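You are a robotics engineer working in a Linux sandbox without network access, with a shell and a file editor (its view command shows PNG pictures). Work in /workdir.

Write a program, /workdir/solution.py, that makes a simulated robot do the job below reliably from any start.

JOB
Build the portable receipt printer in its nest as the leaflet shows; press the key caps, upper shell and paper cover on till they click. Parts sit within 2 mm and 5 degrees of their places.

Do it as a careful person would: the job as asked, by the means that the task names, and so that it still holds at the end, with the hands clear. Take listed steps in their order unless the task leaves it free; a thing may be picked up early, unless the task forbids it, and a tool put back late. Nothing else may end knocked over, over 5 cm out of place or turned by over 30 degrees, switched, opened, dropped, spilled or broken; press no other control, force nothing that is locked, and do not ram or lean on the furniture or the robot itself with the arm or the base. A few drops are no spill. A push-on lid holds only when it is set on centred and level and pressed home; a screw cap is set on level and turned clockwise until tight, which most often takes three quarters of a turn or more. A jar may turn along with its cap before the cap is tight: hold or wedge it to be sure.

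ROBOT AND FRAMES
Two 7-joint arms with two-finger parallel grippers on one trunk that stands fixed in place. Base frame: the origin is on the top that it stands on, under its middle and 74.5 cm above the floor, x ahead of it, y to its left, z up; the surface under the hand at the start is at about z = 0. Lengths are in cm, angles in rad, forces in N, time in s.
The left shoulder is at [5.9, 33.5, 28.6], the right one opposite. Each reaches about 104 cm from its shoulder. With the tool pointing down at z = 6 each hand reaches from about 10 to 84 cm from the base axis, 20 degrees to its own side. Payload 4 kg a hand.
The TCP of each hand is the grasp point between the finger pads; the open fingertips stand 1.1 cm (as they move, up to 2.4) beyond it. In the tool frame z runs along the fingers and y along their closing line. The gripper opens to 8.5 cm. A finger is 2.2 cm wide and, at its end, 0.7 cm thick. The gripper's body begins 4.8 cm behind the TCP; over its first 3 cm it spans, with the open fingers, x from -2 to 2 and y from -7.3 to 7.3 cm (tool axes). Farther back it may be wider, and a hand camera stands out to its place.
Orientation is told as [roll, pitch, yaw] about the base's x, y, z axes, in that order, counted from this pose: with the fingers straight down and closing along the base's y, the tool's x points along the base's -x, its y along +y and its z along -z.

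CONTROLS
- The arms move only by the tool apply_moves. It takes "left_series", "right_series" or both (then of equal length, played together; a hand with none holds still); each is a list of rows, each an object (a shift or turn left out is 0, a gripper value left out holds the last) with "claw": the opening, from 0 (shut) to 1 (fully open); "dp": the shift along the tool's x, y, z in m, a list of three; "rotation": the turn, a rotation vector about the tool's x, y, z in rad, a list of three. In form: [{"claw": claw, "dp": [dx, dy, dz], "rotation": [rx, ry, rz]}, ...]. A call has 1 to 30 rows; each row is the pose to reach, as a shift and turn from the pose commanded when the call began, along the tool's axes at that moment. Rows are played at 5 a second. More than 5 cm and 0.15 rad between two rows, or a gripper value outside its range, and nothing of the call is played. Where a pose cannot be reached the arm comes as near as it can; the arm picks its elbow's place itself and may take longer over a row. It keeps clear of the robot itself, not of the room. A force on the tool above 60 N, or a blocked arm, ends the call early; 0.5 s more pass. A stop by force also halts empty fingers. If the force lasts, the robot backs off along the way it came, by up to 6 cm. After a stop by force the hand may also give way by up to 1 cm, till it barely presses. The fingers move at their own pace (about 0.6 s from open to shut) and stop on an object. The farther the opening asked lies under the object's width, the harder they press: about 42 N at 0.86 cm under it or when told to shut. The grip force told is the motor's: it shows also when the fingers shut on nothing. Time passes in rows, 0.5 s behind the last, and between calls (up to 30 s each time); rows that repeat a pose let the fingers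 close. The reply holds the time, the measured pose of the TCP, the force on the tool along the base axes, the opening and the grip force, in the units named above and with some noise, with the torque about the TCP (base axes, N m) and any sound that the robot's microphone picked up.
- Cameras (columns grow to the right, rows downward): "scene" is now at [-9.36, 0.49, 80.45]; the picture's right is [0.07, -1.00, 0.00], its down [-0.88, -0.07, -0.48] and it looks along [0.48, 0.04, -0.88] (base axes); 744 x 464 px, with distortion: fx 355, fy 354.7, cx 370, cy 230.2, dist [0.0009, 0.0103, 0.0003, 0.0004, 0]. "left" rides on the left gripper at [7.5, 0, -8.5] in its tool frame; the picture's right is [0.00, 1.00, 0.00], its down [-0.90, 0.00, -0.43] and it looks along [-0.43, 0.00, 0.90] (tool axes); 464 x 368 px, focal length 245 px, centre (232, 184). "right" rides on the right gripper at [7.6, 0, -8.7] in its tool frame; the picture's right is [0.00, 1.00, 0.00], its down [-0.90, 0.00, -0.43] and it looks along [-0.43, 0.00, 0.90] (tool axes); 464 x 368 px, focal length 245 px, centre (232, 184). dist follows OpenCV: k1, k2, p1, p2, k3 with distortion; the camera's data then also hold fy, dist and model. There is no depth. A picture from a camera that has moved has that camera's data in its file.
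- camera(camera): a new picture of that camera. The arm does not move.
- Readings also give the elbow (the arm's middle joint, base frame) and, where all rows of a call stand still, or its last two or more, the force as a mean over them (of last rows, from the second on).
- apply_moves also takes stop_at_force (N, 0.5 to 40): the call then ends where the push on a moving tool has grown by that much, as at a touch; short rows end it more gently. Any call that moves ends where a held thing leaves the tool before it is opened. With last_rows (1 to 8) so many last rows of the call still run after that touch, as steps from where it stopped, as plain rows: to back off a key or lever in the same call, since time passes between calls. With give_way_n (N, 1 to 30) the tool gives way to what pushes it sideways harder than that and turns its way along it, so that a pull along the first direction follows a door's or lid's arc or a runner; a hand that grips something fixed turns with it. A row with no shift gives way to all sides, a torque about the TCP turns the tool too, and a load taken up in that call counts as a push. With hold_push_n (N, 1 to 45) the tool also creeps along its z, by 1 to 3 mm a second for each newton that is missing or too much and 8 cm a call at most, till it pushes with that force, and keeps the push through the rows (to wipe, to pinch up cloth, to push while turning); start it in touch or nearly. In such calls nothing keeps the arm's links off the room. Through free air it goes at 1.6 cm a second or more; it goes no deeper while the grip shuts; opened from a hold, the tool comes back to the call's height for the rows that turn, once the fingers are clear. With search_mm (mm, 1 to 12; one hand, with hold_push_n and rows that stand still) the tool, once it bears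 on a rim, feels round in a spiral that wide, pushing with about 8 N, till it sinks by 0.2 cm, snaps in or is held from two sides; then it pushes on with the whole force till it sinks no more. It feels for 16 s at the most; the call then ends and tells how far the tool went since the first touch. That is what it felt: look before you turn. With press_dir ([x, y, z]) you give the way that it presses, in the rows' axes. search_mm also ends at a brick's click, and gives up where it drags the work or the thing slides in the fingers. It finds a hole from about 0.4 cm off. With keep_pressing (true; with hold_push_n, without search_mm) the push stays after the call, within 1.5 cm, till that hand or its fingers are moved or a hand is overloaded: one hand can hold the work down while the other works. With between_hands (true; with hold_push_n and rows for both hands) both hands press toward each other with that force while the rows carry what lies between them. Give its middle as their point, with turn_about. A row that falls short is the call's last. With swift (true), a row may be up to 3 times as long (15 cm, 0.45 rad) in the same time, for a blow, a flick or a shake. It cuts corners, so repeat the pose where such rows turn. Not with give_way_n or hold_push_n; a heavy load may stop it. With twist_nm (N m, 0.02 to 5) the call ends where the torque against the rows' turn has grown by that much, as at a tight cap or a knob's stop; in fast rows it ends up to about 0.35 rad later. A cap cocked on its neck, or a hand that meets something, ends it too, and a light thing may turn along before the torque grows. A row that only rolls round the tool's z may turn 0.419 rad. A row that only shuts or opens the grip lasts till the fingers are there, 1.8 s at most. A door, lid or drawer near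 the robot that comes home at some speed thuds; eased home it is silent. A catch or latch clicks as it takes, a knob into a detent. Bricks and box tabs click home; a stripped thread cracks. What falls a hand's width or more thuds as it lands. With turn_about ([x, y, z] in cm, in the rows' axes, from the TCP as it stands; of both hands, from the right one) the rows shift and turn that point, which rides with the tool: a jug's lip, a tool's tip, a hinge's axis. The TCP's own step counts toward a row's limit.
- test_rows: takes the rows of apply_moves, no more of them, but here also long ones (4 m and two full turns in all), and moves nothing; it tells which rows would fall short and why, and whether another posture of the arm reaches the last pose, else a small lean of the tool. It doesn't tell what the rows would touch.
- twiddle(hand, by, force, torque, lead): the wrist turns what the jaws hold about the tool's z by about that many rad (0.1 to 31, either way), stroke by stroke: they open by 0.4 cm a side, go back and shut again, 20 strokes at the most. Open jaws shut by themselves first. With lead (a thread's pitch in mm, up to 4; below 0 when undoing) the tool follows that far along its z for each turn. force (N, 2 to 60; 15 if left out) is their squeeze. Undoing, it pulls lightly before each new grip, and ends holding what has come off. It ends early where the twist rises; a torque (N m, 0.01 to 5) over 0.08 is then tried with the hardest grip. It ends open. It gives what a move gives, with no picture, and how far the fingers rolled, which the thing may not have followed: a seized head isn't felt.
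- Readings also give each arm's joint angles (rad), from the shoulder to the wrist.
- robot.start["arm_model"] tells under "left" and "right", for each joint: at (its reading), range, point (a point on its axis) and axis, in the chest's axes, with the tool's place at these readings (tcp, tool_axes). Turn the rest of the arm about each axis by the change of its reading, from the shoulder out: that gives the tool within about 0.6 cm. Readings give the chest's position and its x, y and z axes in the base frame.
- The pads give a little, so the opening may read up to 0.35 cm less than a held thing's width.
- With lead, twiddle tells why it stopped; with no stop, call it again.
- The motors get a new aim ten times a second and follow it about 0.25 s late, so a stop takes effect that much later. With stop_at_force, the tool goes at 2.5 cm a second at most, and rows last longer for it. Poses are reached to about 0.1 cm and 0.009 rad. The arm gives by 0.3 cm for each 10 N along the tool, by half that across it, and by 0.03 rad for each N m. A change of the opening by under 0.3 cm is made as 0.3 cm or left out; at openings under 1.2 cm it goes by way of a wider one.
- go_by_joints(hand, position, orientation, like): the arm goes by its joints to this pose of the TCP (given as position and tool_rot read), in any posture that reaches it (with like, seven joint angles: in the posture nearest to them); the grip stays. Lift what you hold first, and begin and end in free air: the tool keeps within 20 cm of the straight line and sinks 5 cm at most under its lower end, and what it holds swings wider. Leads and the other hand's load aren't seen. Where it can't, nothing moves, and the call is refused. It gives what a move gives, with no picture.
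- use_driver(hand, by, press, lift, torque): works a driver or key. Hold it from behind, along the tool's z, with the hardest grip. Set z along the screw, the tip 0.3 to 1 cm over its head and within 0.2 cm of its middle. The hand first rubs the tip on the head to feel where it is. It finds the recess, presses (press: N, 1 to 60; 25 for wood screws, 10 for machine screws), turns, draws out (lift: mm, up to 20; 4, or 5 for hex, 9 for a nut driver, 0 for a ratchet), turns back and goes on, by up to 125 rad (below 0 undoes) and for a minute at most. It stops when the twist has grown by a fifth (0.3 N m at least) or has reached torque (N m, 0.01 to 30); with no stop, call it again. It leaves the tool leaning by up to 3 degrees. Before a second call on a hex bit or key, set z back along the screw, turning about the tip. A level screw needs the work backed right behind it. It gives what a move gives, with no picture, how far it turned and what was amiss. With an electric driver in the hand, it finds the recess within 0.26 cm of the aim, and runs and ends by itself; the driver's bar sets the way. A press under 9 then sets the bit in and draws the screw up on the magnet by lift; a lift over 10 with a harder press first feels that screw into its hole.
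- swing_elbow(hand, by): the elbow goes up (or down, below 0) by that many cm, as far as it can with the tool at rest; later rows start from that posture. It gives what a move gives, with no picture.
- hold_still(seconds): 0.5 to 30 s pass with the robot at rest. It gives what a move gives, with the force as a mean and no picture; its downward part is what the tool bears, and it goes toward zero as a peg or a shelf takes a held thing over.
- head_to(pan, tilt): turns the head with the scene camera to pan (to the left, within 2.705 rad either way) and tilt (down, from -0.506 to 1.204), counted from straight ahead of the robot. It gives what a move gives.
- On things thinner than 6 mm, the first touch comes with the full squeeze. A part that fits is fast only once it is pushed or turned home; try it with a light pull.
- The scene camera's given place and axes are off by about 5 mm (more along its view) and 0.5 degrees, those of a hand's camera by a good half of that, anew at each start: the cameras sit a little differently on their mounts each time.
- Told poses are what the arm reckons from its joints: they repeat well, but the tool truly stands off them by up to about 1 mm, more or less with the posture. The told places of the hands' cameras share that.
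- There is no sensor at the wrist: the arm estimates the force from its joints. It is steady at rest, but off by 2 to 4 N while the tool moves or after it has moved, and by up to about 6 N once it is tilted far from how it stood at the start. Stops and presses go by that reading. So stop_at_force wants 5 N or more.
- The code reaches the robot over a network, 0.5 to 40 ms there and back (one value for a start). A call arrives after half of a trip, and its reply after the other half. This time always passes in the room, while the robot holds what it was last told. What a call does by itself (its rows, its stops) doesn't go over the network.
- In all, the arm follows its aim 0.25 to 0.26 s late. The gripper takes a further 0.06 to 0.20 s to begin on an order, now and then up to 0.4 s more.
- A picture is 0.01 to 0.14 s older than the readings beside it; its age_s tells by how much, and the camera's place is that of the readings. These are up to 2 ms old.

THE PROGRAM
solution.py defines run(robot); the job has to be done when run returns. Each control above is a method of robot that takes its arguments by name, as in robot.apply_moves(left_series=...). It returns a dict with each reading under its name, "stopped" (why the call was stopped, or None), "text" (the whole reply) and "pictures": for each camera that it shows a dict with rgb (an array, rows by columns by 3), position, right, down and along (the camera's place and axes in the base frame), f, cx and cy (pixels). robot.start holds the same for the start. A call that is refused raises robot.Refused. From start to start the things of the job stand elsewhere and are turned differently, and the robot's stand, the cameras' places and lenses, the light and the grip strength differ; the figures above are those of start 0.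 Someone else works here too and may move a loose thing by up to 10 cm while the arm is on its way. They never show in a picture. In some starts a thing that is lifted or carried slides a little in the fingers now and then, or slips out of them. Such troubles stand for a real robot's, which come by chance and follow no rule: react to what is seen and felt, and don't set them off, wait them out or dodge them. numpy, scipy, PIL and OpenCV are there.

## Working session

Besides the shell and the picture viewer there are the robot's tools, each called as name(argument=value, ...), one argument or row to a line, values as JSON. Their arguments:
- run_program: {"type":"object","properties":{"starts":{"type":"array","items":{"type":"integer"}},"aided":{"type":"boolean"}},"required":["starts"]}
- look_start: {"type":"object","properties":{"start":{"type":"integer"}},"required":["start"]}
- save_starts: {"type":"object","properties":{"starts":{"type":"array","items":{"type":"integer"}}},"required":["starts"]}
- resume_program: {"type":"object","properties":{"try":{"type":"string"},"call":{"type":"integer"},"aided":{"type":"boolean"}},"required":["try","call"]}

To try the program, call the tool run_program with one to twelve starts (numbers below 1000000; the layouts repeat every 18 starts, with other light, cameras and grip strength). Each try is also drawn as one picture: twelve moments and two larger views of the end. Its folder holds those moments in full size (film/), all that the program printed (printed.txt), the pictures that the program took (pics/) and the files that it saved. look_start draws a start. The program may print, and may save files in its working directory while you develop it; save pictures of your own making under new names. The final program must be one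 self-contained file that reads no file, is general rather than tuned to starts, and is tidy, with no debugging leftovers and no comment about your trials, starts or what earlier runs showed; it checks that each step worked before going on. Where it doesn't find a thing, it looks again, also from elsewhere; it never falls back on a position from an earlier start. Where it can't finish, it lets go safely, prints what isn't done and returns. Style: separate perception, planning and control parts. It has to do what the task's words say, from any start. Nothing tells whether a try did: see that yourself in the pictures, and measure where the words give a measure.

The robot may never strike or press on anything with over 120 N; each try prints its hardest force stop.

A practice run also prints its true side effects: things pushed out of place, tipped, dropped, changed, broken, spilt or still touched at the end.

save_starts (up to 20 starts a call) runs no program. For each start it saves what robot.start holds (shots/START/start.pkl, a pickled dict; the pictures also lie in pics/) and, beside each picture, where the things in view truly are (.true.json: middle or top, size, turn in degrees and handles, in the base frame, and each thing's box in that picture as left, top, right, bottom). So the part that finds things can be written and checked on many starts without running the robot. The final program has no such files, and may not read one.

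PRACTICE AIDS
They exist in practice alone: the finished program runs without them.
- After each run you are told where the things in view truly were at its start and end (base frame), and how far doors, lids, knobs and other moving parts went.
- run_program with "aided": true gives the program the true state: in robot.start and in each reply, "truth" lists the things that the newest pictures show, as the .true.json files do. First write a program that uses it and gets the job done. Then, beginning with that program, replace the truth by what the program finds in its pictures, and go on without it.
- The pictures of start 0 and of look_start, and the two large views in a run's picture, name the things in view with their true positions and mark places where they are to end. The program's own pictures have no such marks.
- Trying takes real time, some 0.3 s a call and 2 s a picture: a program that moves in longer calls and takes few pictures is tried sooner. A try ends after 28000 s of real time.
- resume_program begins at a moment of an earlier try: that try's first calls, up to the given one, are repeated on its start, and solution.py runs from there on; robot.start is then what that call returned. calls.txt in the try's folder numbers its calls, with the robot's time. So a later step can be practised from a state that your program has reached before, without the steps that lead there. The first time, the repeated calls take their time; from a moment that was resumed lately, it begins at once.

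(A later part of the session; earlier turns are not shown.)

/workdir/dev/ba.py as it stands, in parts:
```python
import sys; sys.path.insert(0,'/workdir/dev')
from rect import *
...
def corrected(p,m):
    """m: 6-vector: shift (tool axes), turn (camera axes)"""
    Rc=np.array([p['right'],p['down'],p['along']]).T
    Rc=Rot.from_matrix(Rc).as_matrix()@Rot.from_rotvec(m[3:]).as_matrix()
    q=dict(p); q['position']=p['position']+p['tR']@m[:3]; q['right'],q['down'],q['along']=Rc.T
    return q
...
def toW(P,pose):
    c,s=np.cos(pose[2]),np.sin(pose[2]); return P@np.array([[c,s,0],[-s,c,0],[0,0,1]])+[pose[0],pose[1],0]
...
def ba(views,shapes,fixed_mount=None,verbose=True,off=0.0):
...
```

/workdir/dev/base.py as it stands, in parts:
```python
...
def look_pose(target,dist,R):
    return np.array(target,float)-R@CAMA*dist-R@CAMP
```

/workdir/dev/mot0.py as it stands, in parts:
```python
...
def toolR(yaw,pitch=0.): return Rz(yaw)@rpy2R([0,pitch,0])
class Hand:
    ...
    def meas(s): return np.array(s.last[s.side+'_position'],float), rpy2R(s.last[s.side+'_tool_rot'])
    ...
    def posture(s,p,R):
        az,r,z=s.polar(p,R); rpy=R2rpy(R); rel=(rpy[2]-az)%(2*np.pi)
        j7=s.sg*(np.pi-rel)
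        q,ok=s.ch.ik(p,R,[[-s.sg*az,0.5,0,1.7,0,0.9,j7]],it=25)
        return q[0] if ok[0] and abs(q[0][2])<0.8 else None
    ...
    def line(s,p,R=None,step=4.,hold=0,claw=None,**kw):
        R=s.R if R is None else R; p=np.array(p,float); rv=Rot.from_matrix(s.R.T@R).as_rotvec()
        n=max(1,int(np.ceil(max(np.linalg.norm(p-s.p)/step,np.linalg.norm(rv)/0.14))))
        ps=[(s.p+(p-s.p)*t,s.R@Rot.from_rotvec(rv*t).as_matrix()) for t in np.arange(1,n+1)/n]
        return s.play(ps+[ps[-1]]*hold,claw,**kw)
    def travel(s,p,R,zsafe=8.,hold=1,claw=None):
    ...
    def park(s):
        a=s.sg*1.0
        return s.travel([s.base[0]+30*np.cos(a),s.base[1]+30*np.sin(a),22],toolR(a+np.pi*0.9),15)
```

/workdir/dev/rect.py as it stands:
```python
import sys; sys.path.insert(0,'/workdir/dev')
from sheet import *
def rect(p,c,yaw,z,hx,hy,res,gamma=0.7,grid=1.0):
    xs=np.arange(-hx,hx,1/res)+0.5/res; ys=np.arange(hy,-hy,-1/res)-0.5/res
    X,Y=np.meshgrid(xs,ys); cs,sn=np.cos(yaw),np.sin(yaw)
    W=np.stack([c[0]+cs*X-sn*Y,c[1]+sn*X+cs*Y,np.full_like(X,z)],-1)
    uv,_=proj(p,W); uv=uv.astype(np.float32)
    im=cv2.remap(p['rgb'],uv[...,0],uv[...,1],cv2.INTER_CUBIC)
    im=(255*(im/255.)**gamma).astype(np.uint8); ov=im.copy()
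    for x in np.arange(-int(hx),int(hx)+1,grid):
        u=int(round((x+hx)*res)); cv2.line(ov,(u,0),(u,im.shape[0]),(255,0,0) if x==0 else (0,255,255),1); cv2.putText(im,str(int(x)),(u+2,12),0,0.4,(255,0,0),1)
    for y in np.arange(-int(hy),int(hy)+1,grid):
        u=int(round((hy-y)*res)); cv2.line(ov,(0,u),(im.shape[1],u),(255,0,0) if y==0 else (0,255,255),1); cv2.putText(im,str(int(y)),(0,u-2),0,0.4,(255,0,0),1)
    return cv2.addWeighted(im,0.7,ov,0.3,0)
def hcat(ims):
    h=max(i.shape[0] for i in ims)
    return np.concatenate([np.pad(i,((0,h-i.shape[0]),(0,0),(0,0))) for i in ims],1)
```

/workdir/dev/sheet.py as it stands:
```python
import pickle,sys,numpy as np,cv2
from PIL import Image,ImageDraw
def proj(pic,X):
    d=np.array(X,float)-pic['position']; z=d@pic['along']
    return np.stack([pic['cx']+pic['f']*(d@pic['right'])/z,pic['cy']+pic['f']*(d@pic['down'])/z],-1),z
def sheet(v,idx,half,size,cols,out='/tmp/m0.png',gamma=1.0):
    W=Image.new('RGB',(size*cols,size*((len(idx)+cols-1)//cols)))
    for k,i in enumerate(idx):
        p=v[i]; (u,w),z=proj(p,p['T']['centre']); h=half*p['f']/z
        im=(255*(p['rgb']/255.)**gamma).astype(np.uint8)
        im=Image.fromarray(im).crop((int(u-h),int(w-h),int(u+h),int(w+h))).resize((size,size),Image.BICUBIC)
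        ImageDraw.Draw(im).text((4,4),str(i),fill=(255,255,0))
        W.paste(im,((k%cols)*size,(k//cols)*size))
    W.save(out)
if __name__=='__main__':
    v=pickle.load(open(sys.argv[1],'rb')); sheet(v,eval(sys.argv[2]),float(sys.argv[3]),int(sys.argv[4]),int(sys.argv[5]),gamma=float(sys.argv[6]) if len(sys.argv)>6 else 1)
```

```bash
cd /workdir; cat > dev/tomo.py <<'EOF'
import sys; sys.path.insert(0,'/workdir/dev')
from ba import *
def section(views,pose,axis,rng,span,zr,res=80,title=''):
    """lines parallel to `axis` (0:x,1:y) over rng; map over the other axis (span) and z"""
    a=np.arange(span[0],span[1],1/res); z=np.arange(zr[1],zr[0],-1/res); A,Z=np.meshgrid(a,z); acc=np.zeros(A.shape+(3,))
    cols=[(1,0,0),(0,1,0),(0,0,1),(.5,.5,0),(0,.5,.5),(.5,0,.5)]
    for k,p in enumerate(views):
        im=np.log(p['rgb'].astype(np.float32)+8); m=0
        for t in np.linspace(*rng,9):
            P=np.stack([0*A+t,A,Z],-1) if axis==0 else np.stack([A,0*A+t,Z],-1)
            uv=proj(p,toW(P,pose))[0].astype(np.float32); m=m+cv2.remap(im,uv[...,0],uv[...,1],cv2.INTER_CUBIC,borderMode=cv2.BORDER_REPLICATE)/9
        m=cv2.GaussianBlur(m,(0,0),1.0)
        g=np.sqrt((np.gradient(m,axis=0)**2+np.gradient(m,axis=1)**2).sum(-1))*res
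        acc+=np.tanh(g/5)[...,None]*np.array(cols[k%6])
    im=np.clip(acc/ max(1,len(views)/3)*255,0,255).astype(np.uint8); ov=im.copy()
    for x in np.arange(np.ceil(span[0]*2)/2,span[1],0.5):
        u=int(round((x-span[0])*res)); cv2.line(ov,(u,0),(u,im.shape[0]),(255,255,255),1); cv2.putText(im,'%g'%x,(u+1,10),0,0.33,(255,255,255),1)
    for y in np.arange(np.ceil(zr[0]*2)/2,zr[1],0.5):
        u=int(round((zr[1]-y)*res)); cv2.line(ov,(0,u),(im.shape[1],u),(255,255,255),1); cv2.putText(im,'%g'%y,(0,u-1),0,0.33,(255,255,255),1)
    im=cv2.addWeighted(im,0.85,ov,0.15,0); cv2.putText(im,title,(30,26),0,0.45,(255,255,0),1)
    return np.pad(im,((0,4),(0,4),(0,0)),constant_values=128)
def vcat(ims):
    w=max(i.shape[1] for i in ims)
    return np.concatenate([np.pad(i,((0,0),(0,w-i.shape[1]),(0,0))) for i in ims],0)
v=pickle.load(open('/workdir/runs/007_start17/views.pkl','rb'))
mL,mR,PO=pickle.load(open('/workdir/dev/cal17.pkl','rb'))
V=[corrected(p,mL if p['side']=='left' else mR) for p in v]
def of(n): return [p for p in V if p['name'].startswith(n)]
EOF
cat > /tmp/t.py <<'EOF'
import sys; sys.path.insert(0,'/workdir/dev')
from tomo import *
W=(1,1,1);K=(-1,-1,-1)
S={'grey lower shell':[('rect',(0,0,4.4,7.5,2.2),K,0.8)]+[('circ',(sx*3.1,y,0.32,2.3),W) for sx in (-1,1) for y in (-4.7,0.5)]}
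m,po,va,dv=ba(v,S,fixed_mount=mL)
PO.update(po); pickle.dump((mL,mR,PO),open('/workdir/dev/cal17.pkl','wb'))
p=po['grey lower shell']; g=of('grey')
ims=[section(g,p,0,(1.9,3.0),(-8,8),(-0.2,3.2),90,'lower x1.9..3'),
 section(g,p,0,(-0.5,0.5),(-8,8),(-0.2,3.2),90,'lower x-.5...5'),
 hcat([section(g,p,1,(3.3,4.8),(-5,5),(-0.2,3.2),72,'y3.3..4.8'),section(g,p,1,(-6.5,-5.5),(-5,5),(-0.2,3.2),72,'y-6.5..-5.5')]),
 section(g,p,1,(-1.1,-0.5),(-5,5),(-0.2,3.2),72,'y-1.1..-.5')]
Image.fromarray(vcat(ims)).save('/tmp/m0.png')
EOF
time python3 /tmp/t.py
```

```text
mad 0.09690424600339716 inl 0.9538461538461539 mount [-0.044 -0.179  0.554  0.004 -0.001 -0.006] dv std [0.009 0.017 0.01 ]
grey lower shell [27.04  24.563] -86.56 truth [27.2, 24.6, 1.4]
    [ 0.    -0.     4.427  7.548  1.752]
    [-3.019 -4.67   0.309  2.345]
    [-3.007  0.454  0.309  2.365]
    [ 3.015 -4.658  0.307  2.38 ]
    [3.013 0.45  0.31  2.364]
real	0m11.945s
user	0m12.290s
sys	0m0.863s
```

View /tmp/m0.png

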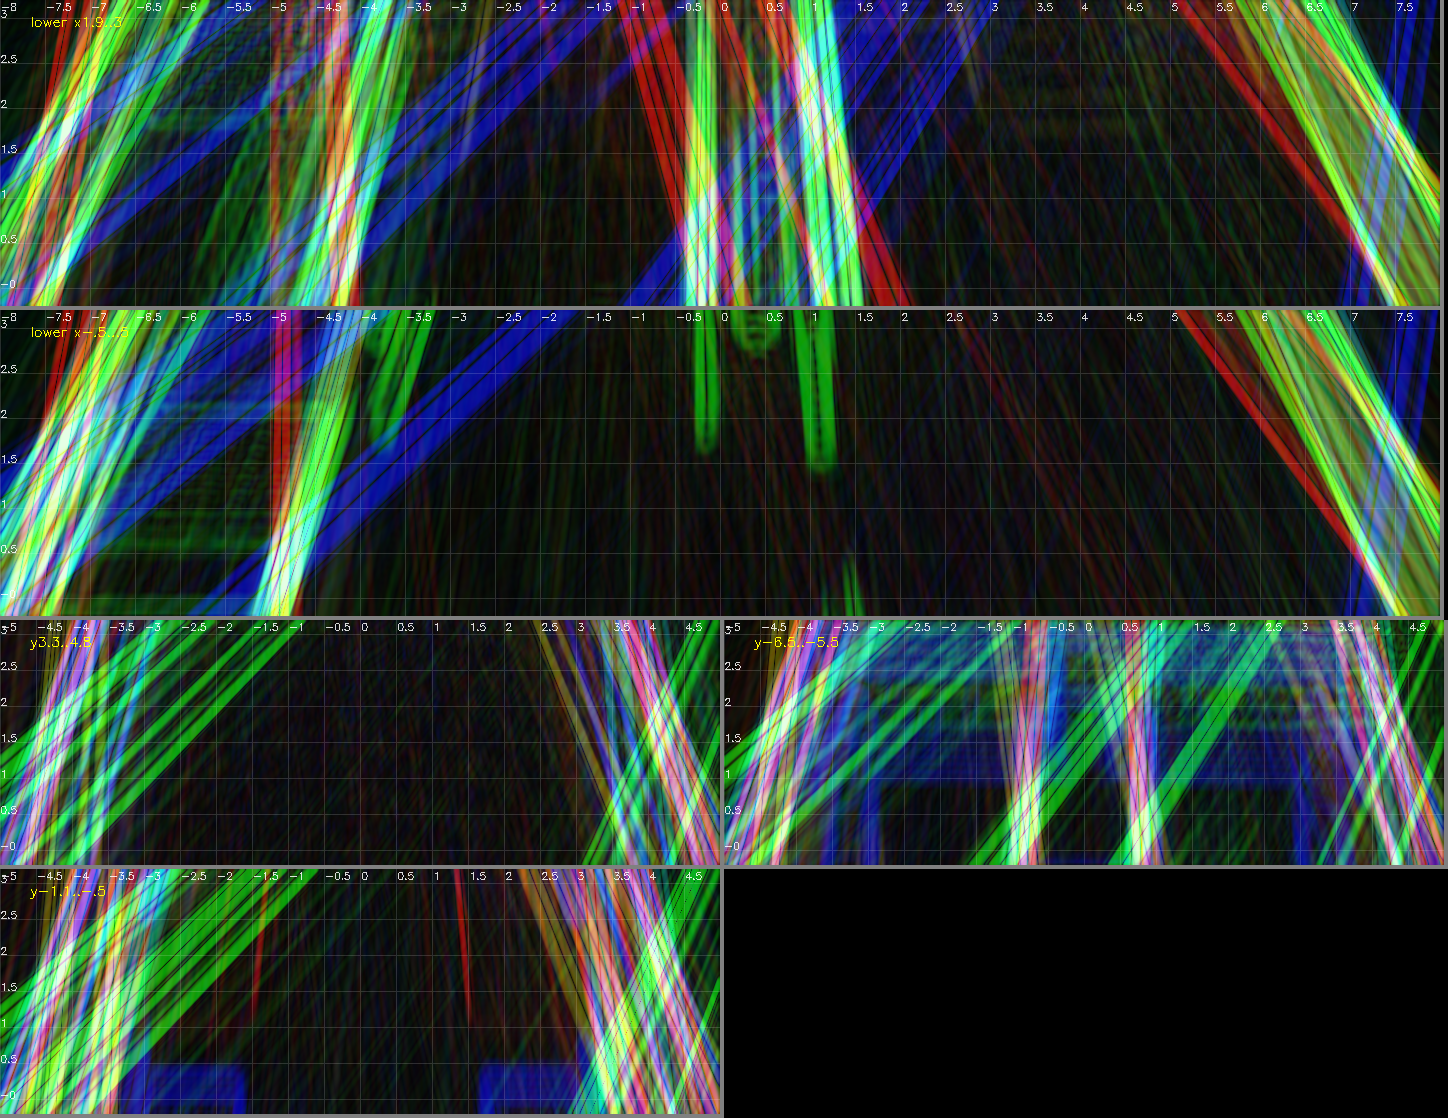

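```bash
cd /workdir; cat >> dev/tomo.py <<'EOF'
def boxlines(b):
    x0,x1,y0,y1,z0,z1=b; L=[]
    for z in {z0,z1}: L.append([(x0,y0,z),(x1,y0,z),(x1,y1,z),(x0,y1,z),(x0,y0,z)])
    if z0!=z1:
        for x in (x0,x1):
            for y in (y0,y1): L.append([(x,y,z0),(x,y,z1)])
    return L
def circ(cx,cy,r,z): return [[(cx+r*np.cos(a),cy+r*np.sin(a),z) for a in np.linspace(0,2*np.pi,25)]]
def overlay(p,pose,lines,centre,half,size=700,gamma=0.6):
    (u,w),z=proj(p,toW(np.array(centre,float),pose)); k=size/(2*half*p['f']/z)
    M=np.array([[k,0,size/2-k*u],[0,k,size/2-k*w]])
    im=cv2.warpAffine((255*(p['rgb']/255.)**gamma).astype(np.uint8),M,(size,size),flags=cv2.INTER_CUBIC); ov=im.copy()
    for l in lines:
        uv=proj(p,toW(np.array(l,float),pose))[0]@M[:,:2].T+M[:,2]
        cv2.polylines(ov,[np.round(uv*16).astype(np.int32)],False,(255,0,255),1,cv2.LINE_AA,4)
    return cv2.addWeighted(im,0.45,ov,0.55,0)
EOF
cat > /tmp/t.py <<'EOF'
import sys; sys.path.insert(0,'/workdir/dev')
from tomo import *
W=(1,1,1);K=(-1,-1,-1)
S={'grey lower shell':[('rect',(0,0,4.42,7.54,1.75),K,0.8),('rect',(0,0,4.16,7.26,1.85),K,0.8)]
 +[('rect',(sx*2.5,y,0.9,0.06,z),W,0.2) for sx in (-1,1) for y,z in ((-0.3,1.0),(-4.1,1.0),(1.1,1.6))]
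 +[('rect',(sx*3.55,y,0.06,0.5,1.0),W,0.15) for sx in (-1,1) for y in (-0.9,-3.5)]
 +[('rect',(sx*0.8,-6,0.06,1.0,0.65),W,0.2) for sx in (-1,1)]+[('rect',(0,-4.85,0.6,0.06,0.65),W,0.2)]
 +[('rect',(sx*4.0,4.3,0.15,1.1,1.6),W,0.2) for sx in (-1,1)]}
m,po,va,dv=ba(v,S,fixed_mount=mL)
p=PO['grey lower shell']; g=of('grey')
L=sum([boxlines((a[0]-a[2],a[0]+a[2],a[1]-a[3],a[1]+a[3],a[4],a[4])) for a in va['grey lower shell']],[])
L+=boxlines((-4.16,4.16,-7.26,7.26,0.24,0.24))
for sx in (-1,1):
    for y in (-4.66,0.45): L+=circ(sx*3.01,y,0.31,2.36)+circ(sx*3.01,y,0.1,2.8)
    for y in (-1,1): L+=circ(sx*4.0,y*7.1,0.1,2.3)
Image.fromarray(hcat([overlay(g[1],p,L,(0,-3,1),6,800),overlay(g[2],p,L,(0,-1,1),7,800)])).save('/tmp/m0.png')
EOF
time python3 /tmp/t.py
```

```text
mad 0.10319416375135955 inl 0.908289241622575 mount [-0.044 -0.179  0.554  0.004 -0.001 -0.006] dv std [0.01  0.022 0.007]
grey lower shell [27.155 24.7  ] -86.56 truth [27.2, 24.6, 1.4]
    [-0.     0.     4.29   7.414  1.774]
    [ 0.124 -0.004  4.149  7.385  1.833]
    [-2.5   -0.387  0.9   -0.064  0.706]
    [-2.5   -4.403  0.9    0.062  1.036]
    [-2.5    1.003  0.9    0.085  1.976]
    [ 2.5   -0.385  0.9   -0.06   0.72 ]
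    [ 2.5   -4.213  0.9   -0.134  0.972]
    [2.5   1.001 0.9   0.079 1.96 ]
    [-3.464 -0.9    0.079  0.5    1.039]
    [-3.466 -3.5    0.075  0.5    1.035]
    [ 3.71  -0.9    0.077  0.5    1.035]
    [ 3.717 -3.5    0.069  0.5    1.025]
    [-0.76  -6.     0.067  1.     0.748]
    [ 0.894 -6.    -0.066  1.     0.303]
    [ 0.    -4.89   0.6    0.062  0.663]
    [-3.869  4.3    0.175  1.1    1.261]
    [4.096 4.3   0.152 1.1   1.312]
real	0m4.384s
user	0m4.928s
sys	0m0.153s
```

View /tmp/m0.png

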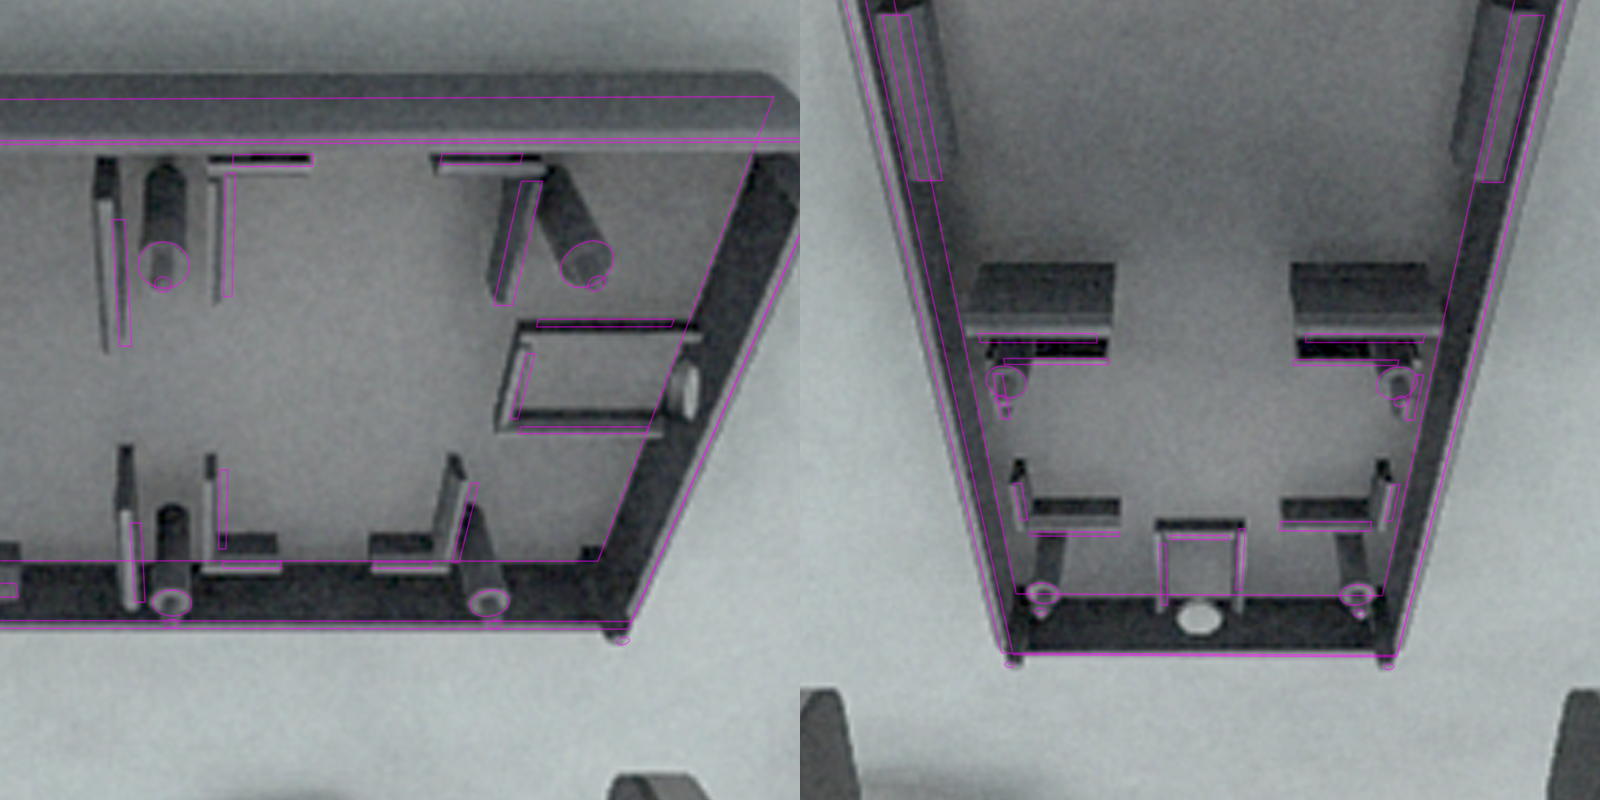

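```bash
cd /workdir; cat > /tmp/t.py <<'EOF'
import sys; sys.path.insert(0,'/workdir/dev')
from tomo import *
p=PO['orange upper shell'].copy(); p[:2]=toW(np.array([0,0.147,0]),p)[:2]; g=of('orange')
L=boxlines((-3.25,3.25,2.3,7.0,1.85,2.6))+boxlines((-3.05,3.05,2.5,6.8,2.6,2.6))+boxlines((-4.4,4.4,-7.5,7.5,0,0))
a=[overlay(g[i],p,L,(0,4.5,2),5.0,520,0.9) for i in (1,0,2)]
p=PO['yellow-labelled printer module']; g=of('yellow')
L=boxlines((-3.3,3.3,-2.8,2.8,0,3.2))+boxlines((-3.0,3.0,-2.5,1.4,3.2,3.2))+[[(x,-0.55+1.95*np.cos(t),2.3+1.95*np.sin(t)) for t in np.linspace(np.pi,2*np.pi,20)] for x in (-3,3)]
b=[overlay(g[i],p,L,(0,0,1.6),5.0,520,0.5) for i in (0,1,2)]
p=PO['nest']; g=of('nest')
L=[]
for sx in (-1,1):
    for sy in (-1,1): L+=boxlines((sx*4.48,sx*5.3,sy*5.1,sy*8.3,0.8,1.7))+boxlines((sx*2.6,sx*4.6,sy*7.58,sy*8.4,0.8,1.7))+circ(sx*5.6,sy*2.5,0.42,1.1)
c=[overlay(g[4],p,L,(3,-6,1),4.5,520,0.9),overlay(g[1],p,L,(3,-6,1),4.5,520,0.9)]
p=PO['green control board']; g=of('green')
L=circ(0,-1.6,0.7,2.35)+circ(2.2,-1.5,0.16,2.5)+circ(-2.2,-1.5,0.16,2.5)+boxlines((-1.75,1.75,0.05,2.15,1.6,1.6))+sum([circ(sx*3.01,sy*2.555,0.2,1.6) for sx in (-1,1) for sy in (-1,1)],[])
c+=[overlay(g[2],p,L,(0,0,1.6),4.2,520,0.9)]
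Image.fromarray(vcat([hcat(a),hcat(b),hcat(c)])).save('/tmp/m0.png')
EOF
time python3 /tmp/t.py
```

```text
real	0m3.900s
user	0m3.463s
sys	0m0.327s
```

View /tmp/m0.png

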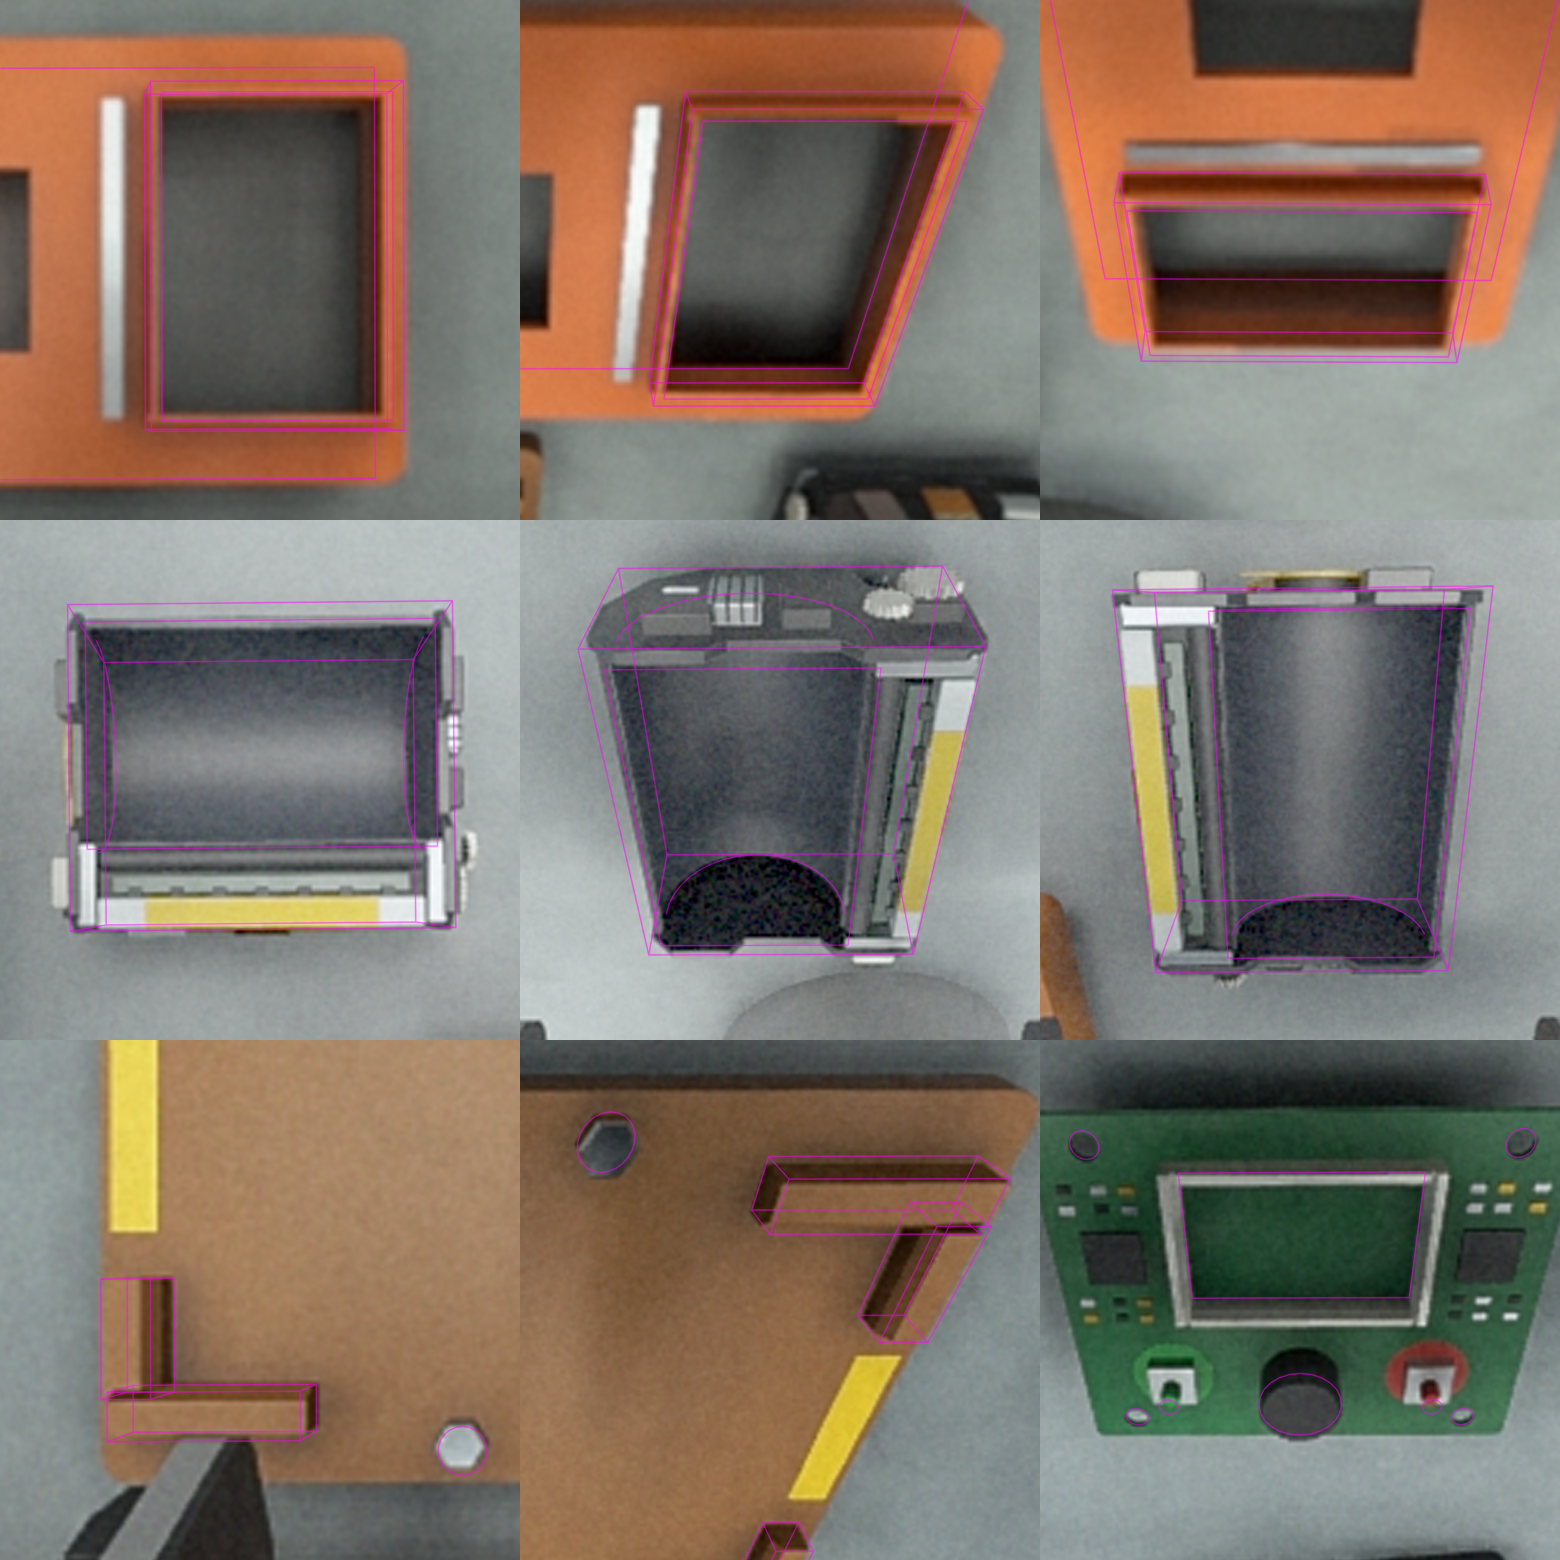

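```bash
cd /workdir; cat dev/base.py dev/kin0.py dev/mot0.py > solution.py; cat >> solution.py <<'EOF'
import pickle
def run(robot):
    H={s:Hand(robot,s) for s in ('left','right')}; L=H['left']; R=H['right']
    out=[]
    def look(a,tgt,dist,yaw,pitch,name,z=12):
        Rr=toolR(yaw,pitch); p=look_pose(tgt,dist,Rr)
        print(name,p.round(1),a.posture(p,Rr))
        a.travel(p,Rr,z); pic=a.pic(); pic['name']=name; out.append(pic); return pic
    R.park()
    L.travel([38,8,10],toolR(np.pi),10)
    def shot(name):
        pic=R.pic(); pic['name']=name; pic['other']=L.meas(); pic['oo']=L.last['left_opening']; out.append(pic)
    L.travel([38,8,12],toolR(-np.pi/2),10)
    look(R,[38,8,16],24,np.pi/2,-0.9,'x')
    for c in (1,0.6,0.3,0):
        L.line(L.p,hold=4,claw=c); shot('side'); pic=L.pic(); pic['name']='own'; out.append(pic); print(c,L.last['left_opening'])
    L.travel([38,8,12],toolR(np.pi),10,claw=0.6); shot('front')
    R.park()
    # fingertip reach: touch the table
    for c in (0,0.25,0.5,0.8,1.0):
        L.travel([38,42,4.0],toolR(np.pi),4 if c else 10,claw=c,hold=3)
        L.line([38,42,0.3],step=0.25,stop_at_force=6)
        print('touch',c,L.last['left_opening'],L.last['left_position'],L.last['left_wrist_force'],L.last['clock'])
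        r=robot.hold_still(seconds=0.5); print('   ',r['left_position'],r['left_mean force'])
        L.line([38,42,4])
    L.travel([38,42,20],toolR(np.pi),10)
    look(L,[0,0,12],42,np.pi+0.6,-0.75,'trunk')
    look(L,[6,-33,15],60,np.pi+1.2,-0.75,'base')
    L.park()
    look(R,[0,0,25],40,np.pi-0.9,-1.0,'trunk')
    pickle.dump(out,open('views.pkl','wb'))
EOF
```

```text
(no output)
```

run_program(
  starts=[15],
  aided=true,
)

```text
start 15: the program ran to its end; ended at 77 s after 50 calls; force stops 0; side effects: none; picture: runs/008_start15/film.png
truly, at the start (base frame, cm): grey lower shell middle [21.2, 14.3, 1.4], turned -85.0 degrees; blue battery pack middle [34.9, 16.2, 1.0], turned 137.0 degrees; charging jack middle [21.5, 24.6, 0.6], turned -168.0 degrees; yellow-labelled printer module middle [36.8, 25.9, 1.6], turned -148.0 degrees; green control board middle [47.5, 15.3, 1.9], turned -82.0 degrees; display module middle [47.7, 7.2, 0.6], turned 179.0 degrees; white paper roll middle [17.5, 2.2, 1.5], turned -26.0 degrees; green key cap middle [21.8, -28.6, 0.6], turned 96.0 degrees; red key cap middle [15.0, -16.8, 0.6], turned -3.0 degrees; orange upper shell middle [41.7, -10.4, 1.3], turned 96.0 degrees; smoked paper cover middle [46.8, -22.7, 0.6], turned 177.0 degrees; leaflet middle [63.5, 7.7, 13.3], turned -90.0 degrees; roll cradle middle [31.8, -26.0, 0.6], turned -90.0 degrees; yellow parts bin middle [65.8, 53.0, 3.8], turned -90.0 degrees
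truly, at the end (base frame, cm): grey lower shell middle [21.2, 14.3, 1.4], turned -85.0 degrees; blue battery pack middle [34.9, 16.2, 1.0], turned 137.0 degrees; charging jack middle [21.5, 24.6, 0.6], turned -168.0 degrees; yellow-labelled printer module middle [36.8, 25.9, 1.6], turned -148.0 degrees; green control board middle [47.5, 15.3, 1.9], turned -82.0 degrees; display module middle [47.7, 7.2, 0.6], turned 179.0 degrees; white paper roll middle [17.5, 2.2, 1.5], turned -26.0 degrees; green key cap middle [21.8, -28.6, 0.6], turned 96.0 degrees; red key cap middle [15.0, -16.8, 0.6], turned -3.0 degrees; orange upper shell middle [41.7, -10.4, 1.3], turned 96.0 degrees; smoked paper cover middle [46.8, -22.7, 0.6], turned 177.0 degrees; roll cradle middle [31.8, -26.0, 0.6], turned -90.0 degrees
x [38. -4. 22.] [-0.30578356  0.4503758  -0.58780327  2.18463586 -1.13478158  0.70772431
 -0.83331786]
1 8.51
0.6 5.12
0.3 2.53
0 0.0
  STOP stopped in row 9 (left hand): the force on the tool changed by as much as was asked; the commanded pose now lies on the row's line, as far along as the tool got []
touch 0 0.0 [38.08, 42.01, 2.38] [1.0, 0.4, 1.1] 40.6
    [38.07, 42.01, 2.38] [1.1, 0.51, 0.72]
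  STOP stopped in row 9 (left hand): the force on the tool changed by as much as was asked; the commanded pose now lies on the row's line, as far along as the tool got []
touch 0.25 2.08 [38.01, 41.97, 2.4] [0.6, 0.1, 0.6] 46.0
    [37.99, 41.97, 2.4] [0.6, 0.09, 0.28]
  STOP stopped in row 10 (left hand): the force on the tool changed by as much as was asked; the commanded pose now lies on the row's line, as far along as the tool got []
touch 0.5 4.29 [37.97, 41.98, 2.21] [1.6, 0.6, 1.8] 51.5
    [37.96, 41.99, 2.21] [1.72, 0.7, 1.65]
  STOP stopped in row 12 (left hand): the force on the tool changed by as much as was asked; the commanded pose now lies on the row's line, as far along as the tool got []
touch 0.8 6.8 [37.96, 41.96, 1.72] [0.1, 0.1, 1.9] 57.3
    [37.96, 41.98, 1.72] [0.27, 0.13, 1.73]
  STOP stopped in row 14 (left hand): the force on the tool changed by as much as was asked; the commanded pose now lies on the row's line, as far along as the tool got []
touch 1.0 8.51 [38.08, 42.04, 1.1] [0.9, -0.4, 0.8] 63.7
    [37.98, 42.05, 1.09] [1.18, 0.15, 0.24]
trunk [22.8 15.6 26.3] [-0.01952274  0.26870189 -0.21484326  2.01117026 -0.46029459  1.44719752
 -0.60722128]
base [22.1  8.4 35.9] [-0.10946206 -0.11357536 -0.27280191  2.06569023 -0.76880303  1.4342927
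 -1.14908354]
trunk [ 17.6 -22.2  31.7] [-0.50310473  0.16678616 -0.18681008  2.16778533 -0.46565612  1.69809591
 -0.43213482]
```

```bash
cd /workdir; python3 - <<'EOF'
import sys,glob; sys.path.insert(0,'/workdir/dev')
from rect import *
v=pickle.load(open(sorted(glob.glob('runs/*_start15/views.pkl'))[-1],'rb'))
print([(i,p['name']) for i,p in enumerate(v)])
def g(i): return (255*(v[i]['rgb'][::-1,::-1]/255.)**0.7).astype(np.uint8)
Image.fromarray(np.concatenate([hcat([g(i) for i in r]) for r in ([1,3,7],[9,10,11],[12,4,8])])).save('/tmp/m0.png')
EOF
```

```text
[(0, 'x'), (1, 'side'), (2, 'own'), (3, 'side'), (4, 'own'), (5, 'side'), (6, 'own'), (7, 'side'), (8, 'own'), (9, 'front'), (10, 'trunk'), (11, 'base'), (12, 'trunk')]
```

View /tmp/m0.png

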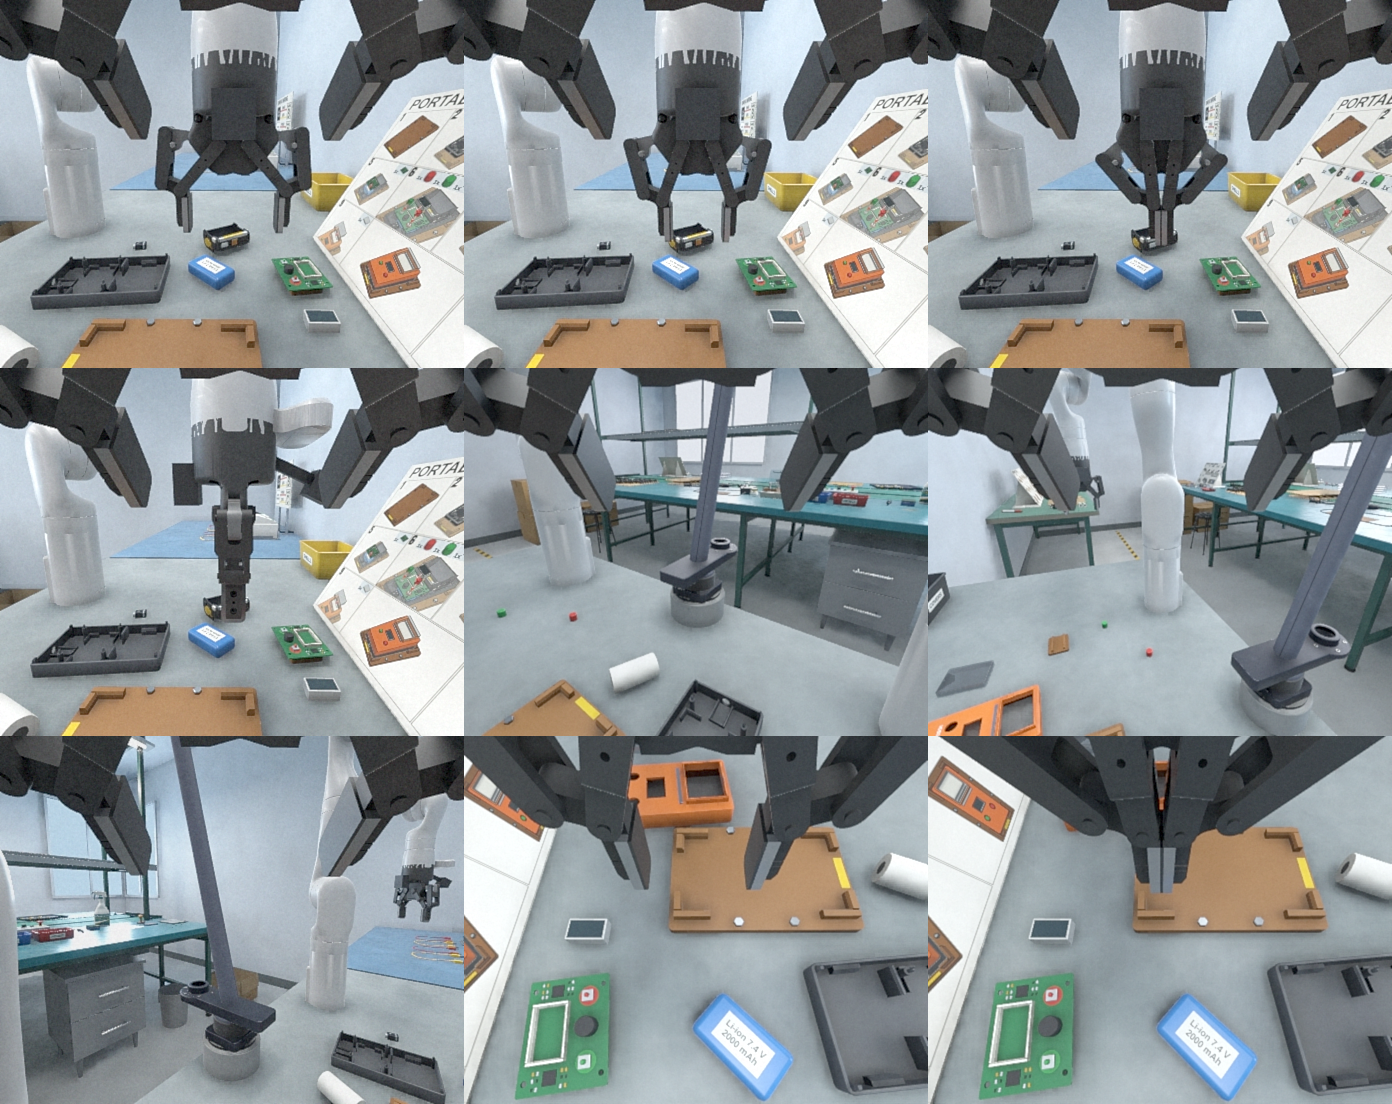

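```bash
cd /workdir; python3 - <<'EOF'
import sys,glob; sys.path.insert(0,'/workdir/dev')
from rect import *
v=pickle.load(open(sorted(glob.glob('runs/*_start15/views.pkl'))[-1],'rb'))
def plane(p,o,ex,ey,xr,yr,res,gamma=0.55,step=1):
    xs=np.arange(*xr,1/res); ys=np.arange(yr[1],yr[0],-1/res); X,Y=np.meshgrid(xs,ys)
    uv=proj(p,o+X[...,None]*ex+Y[...,None]*ey)[0].astype(np.float32)
    im=cv2.remap(p['rgb'],uv[...,0],uv[...,1],cv2.INTER_CUBIC); im=(255*(im/255.)**gamma).astype(np.uint8); ov=im.copy()
    for x in range(int(xr[0]),int(xr[1])+1,step):
        u=int((x-xr[0])*res); cv2.line(ov,(u,0),(u,9999),(0,255,255),1); cv2.putText(im,str(x),(u,10),0,.35,(255,0,0))
    for y in range(int(yr[0]),int(yr[1])+1,step):
        u=int((yr[1]-y)*res); cv2.line(ov,(0,u),(9999,u),(0,255,255),1); cv2.putText(im,str(y),(0,u),0,.35,(255,0,0))
    return cv2.addWeighted(im,.75,ov,.25,0)
ims=[]
for i in (1,3,7):
    P,R=v[i]['other']; s=np.sign((v[i]['position']-P)@R[:,0])
    ims.append(plane(v[i],P+R[:,0]*s*1.1,R[:,1],-R[:,2],(-1,9),(-3,17),28))
P,R=v[9]['other']; ims.append(plane(v[9],P,R[:,0],-R[:,2],(-8,12),(-3,21),24))
a=hcat(ims)
b=hcat([plane(v[10],np.zeros(3),np.array([1,0,0]),np.array([0,0,1]),(-16,12),(0,36),12,1,2),plane(v[12],np.zeros(3),np.array([1,0,0]),np.array([0,0,1]),(-16,12),(0,36),12,1,2),plane(v[11],np.array([6,-33,0]),np.array([1,0,0]),np.array([0,0,1]),(-14,14),(0,36),12,1,2)])
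Image.fromarray(np.concatenate([a,np.pad(b,((0,0),(0,a.shape[1]-b.shape[1]),(0,0)))])).save('/tmp/m0.png')
EOF
```

```text
(no output)
```

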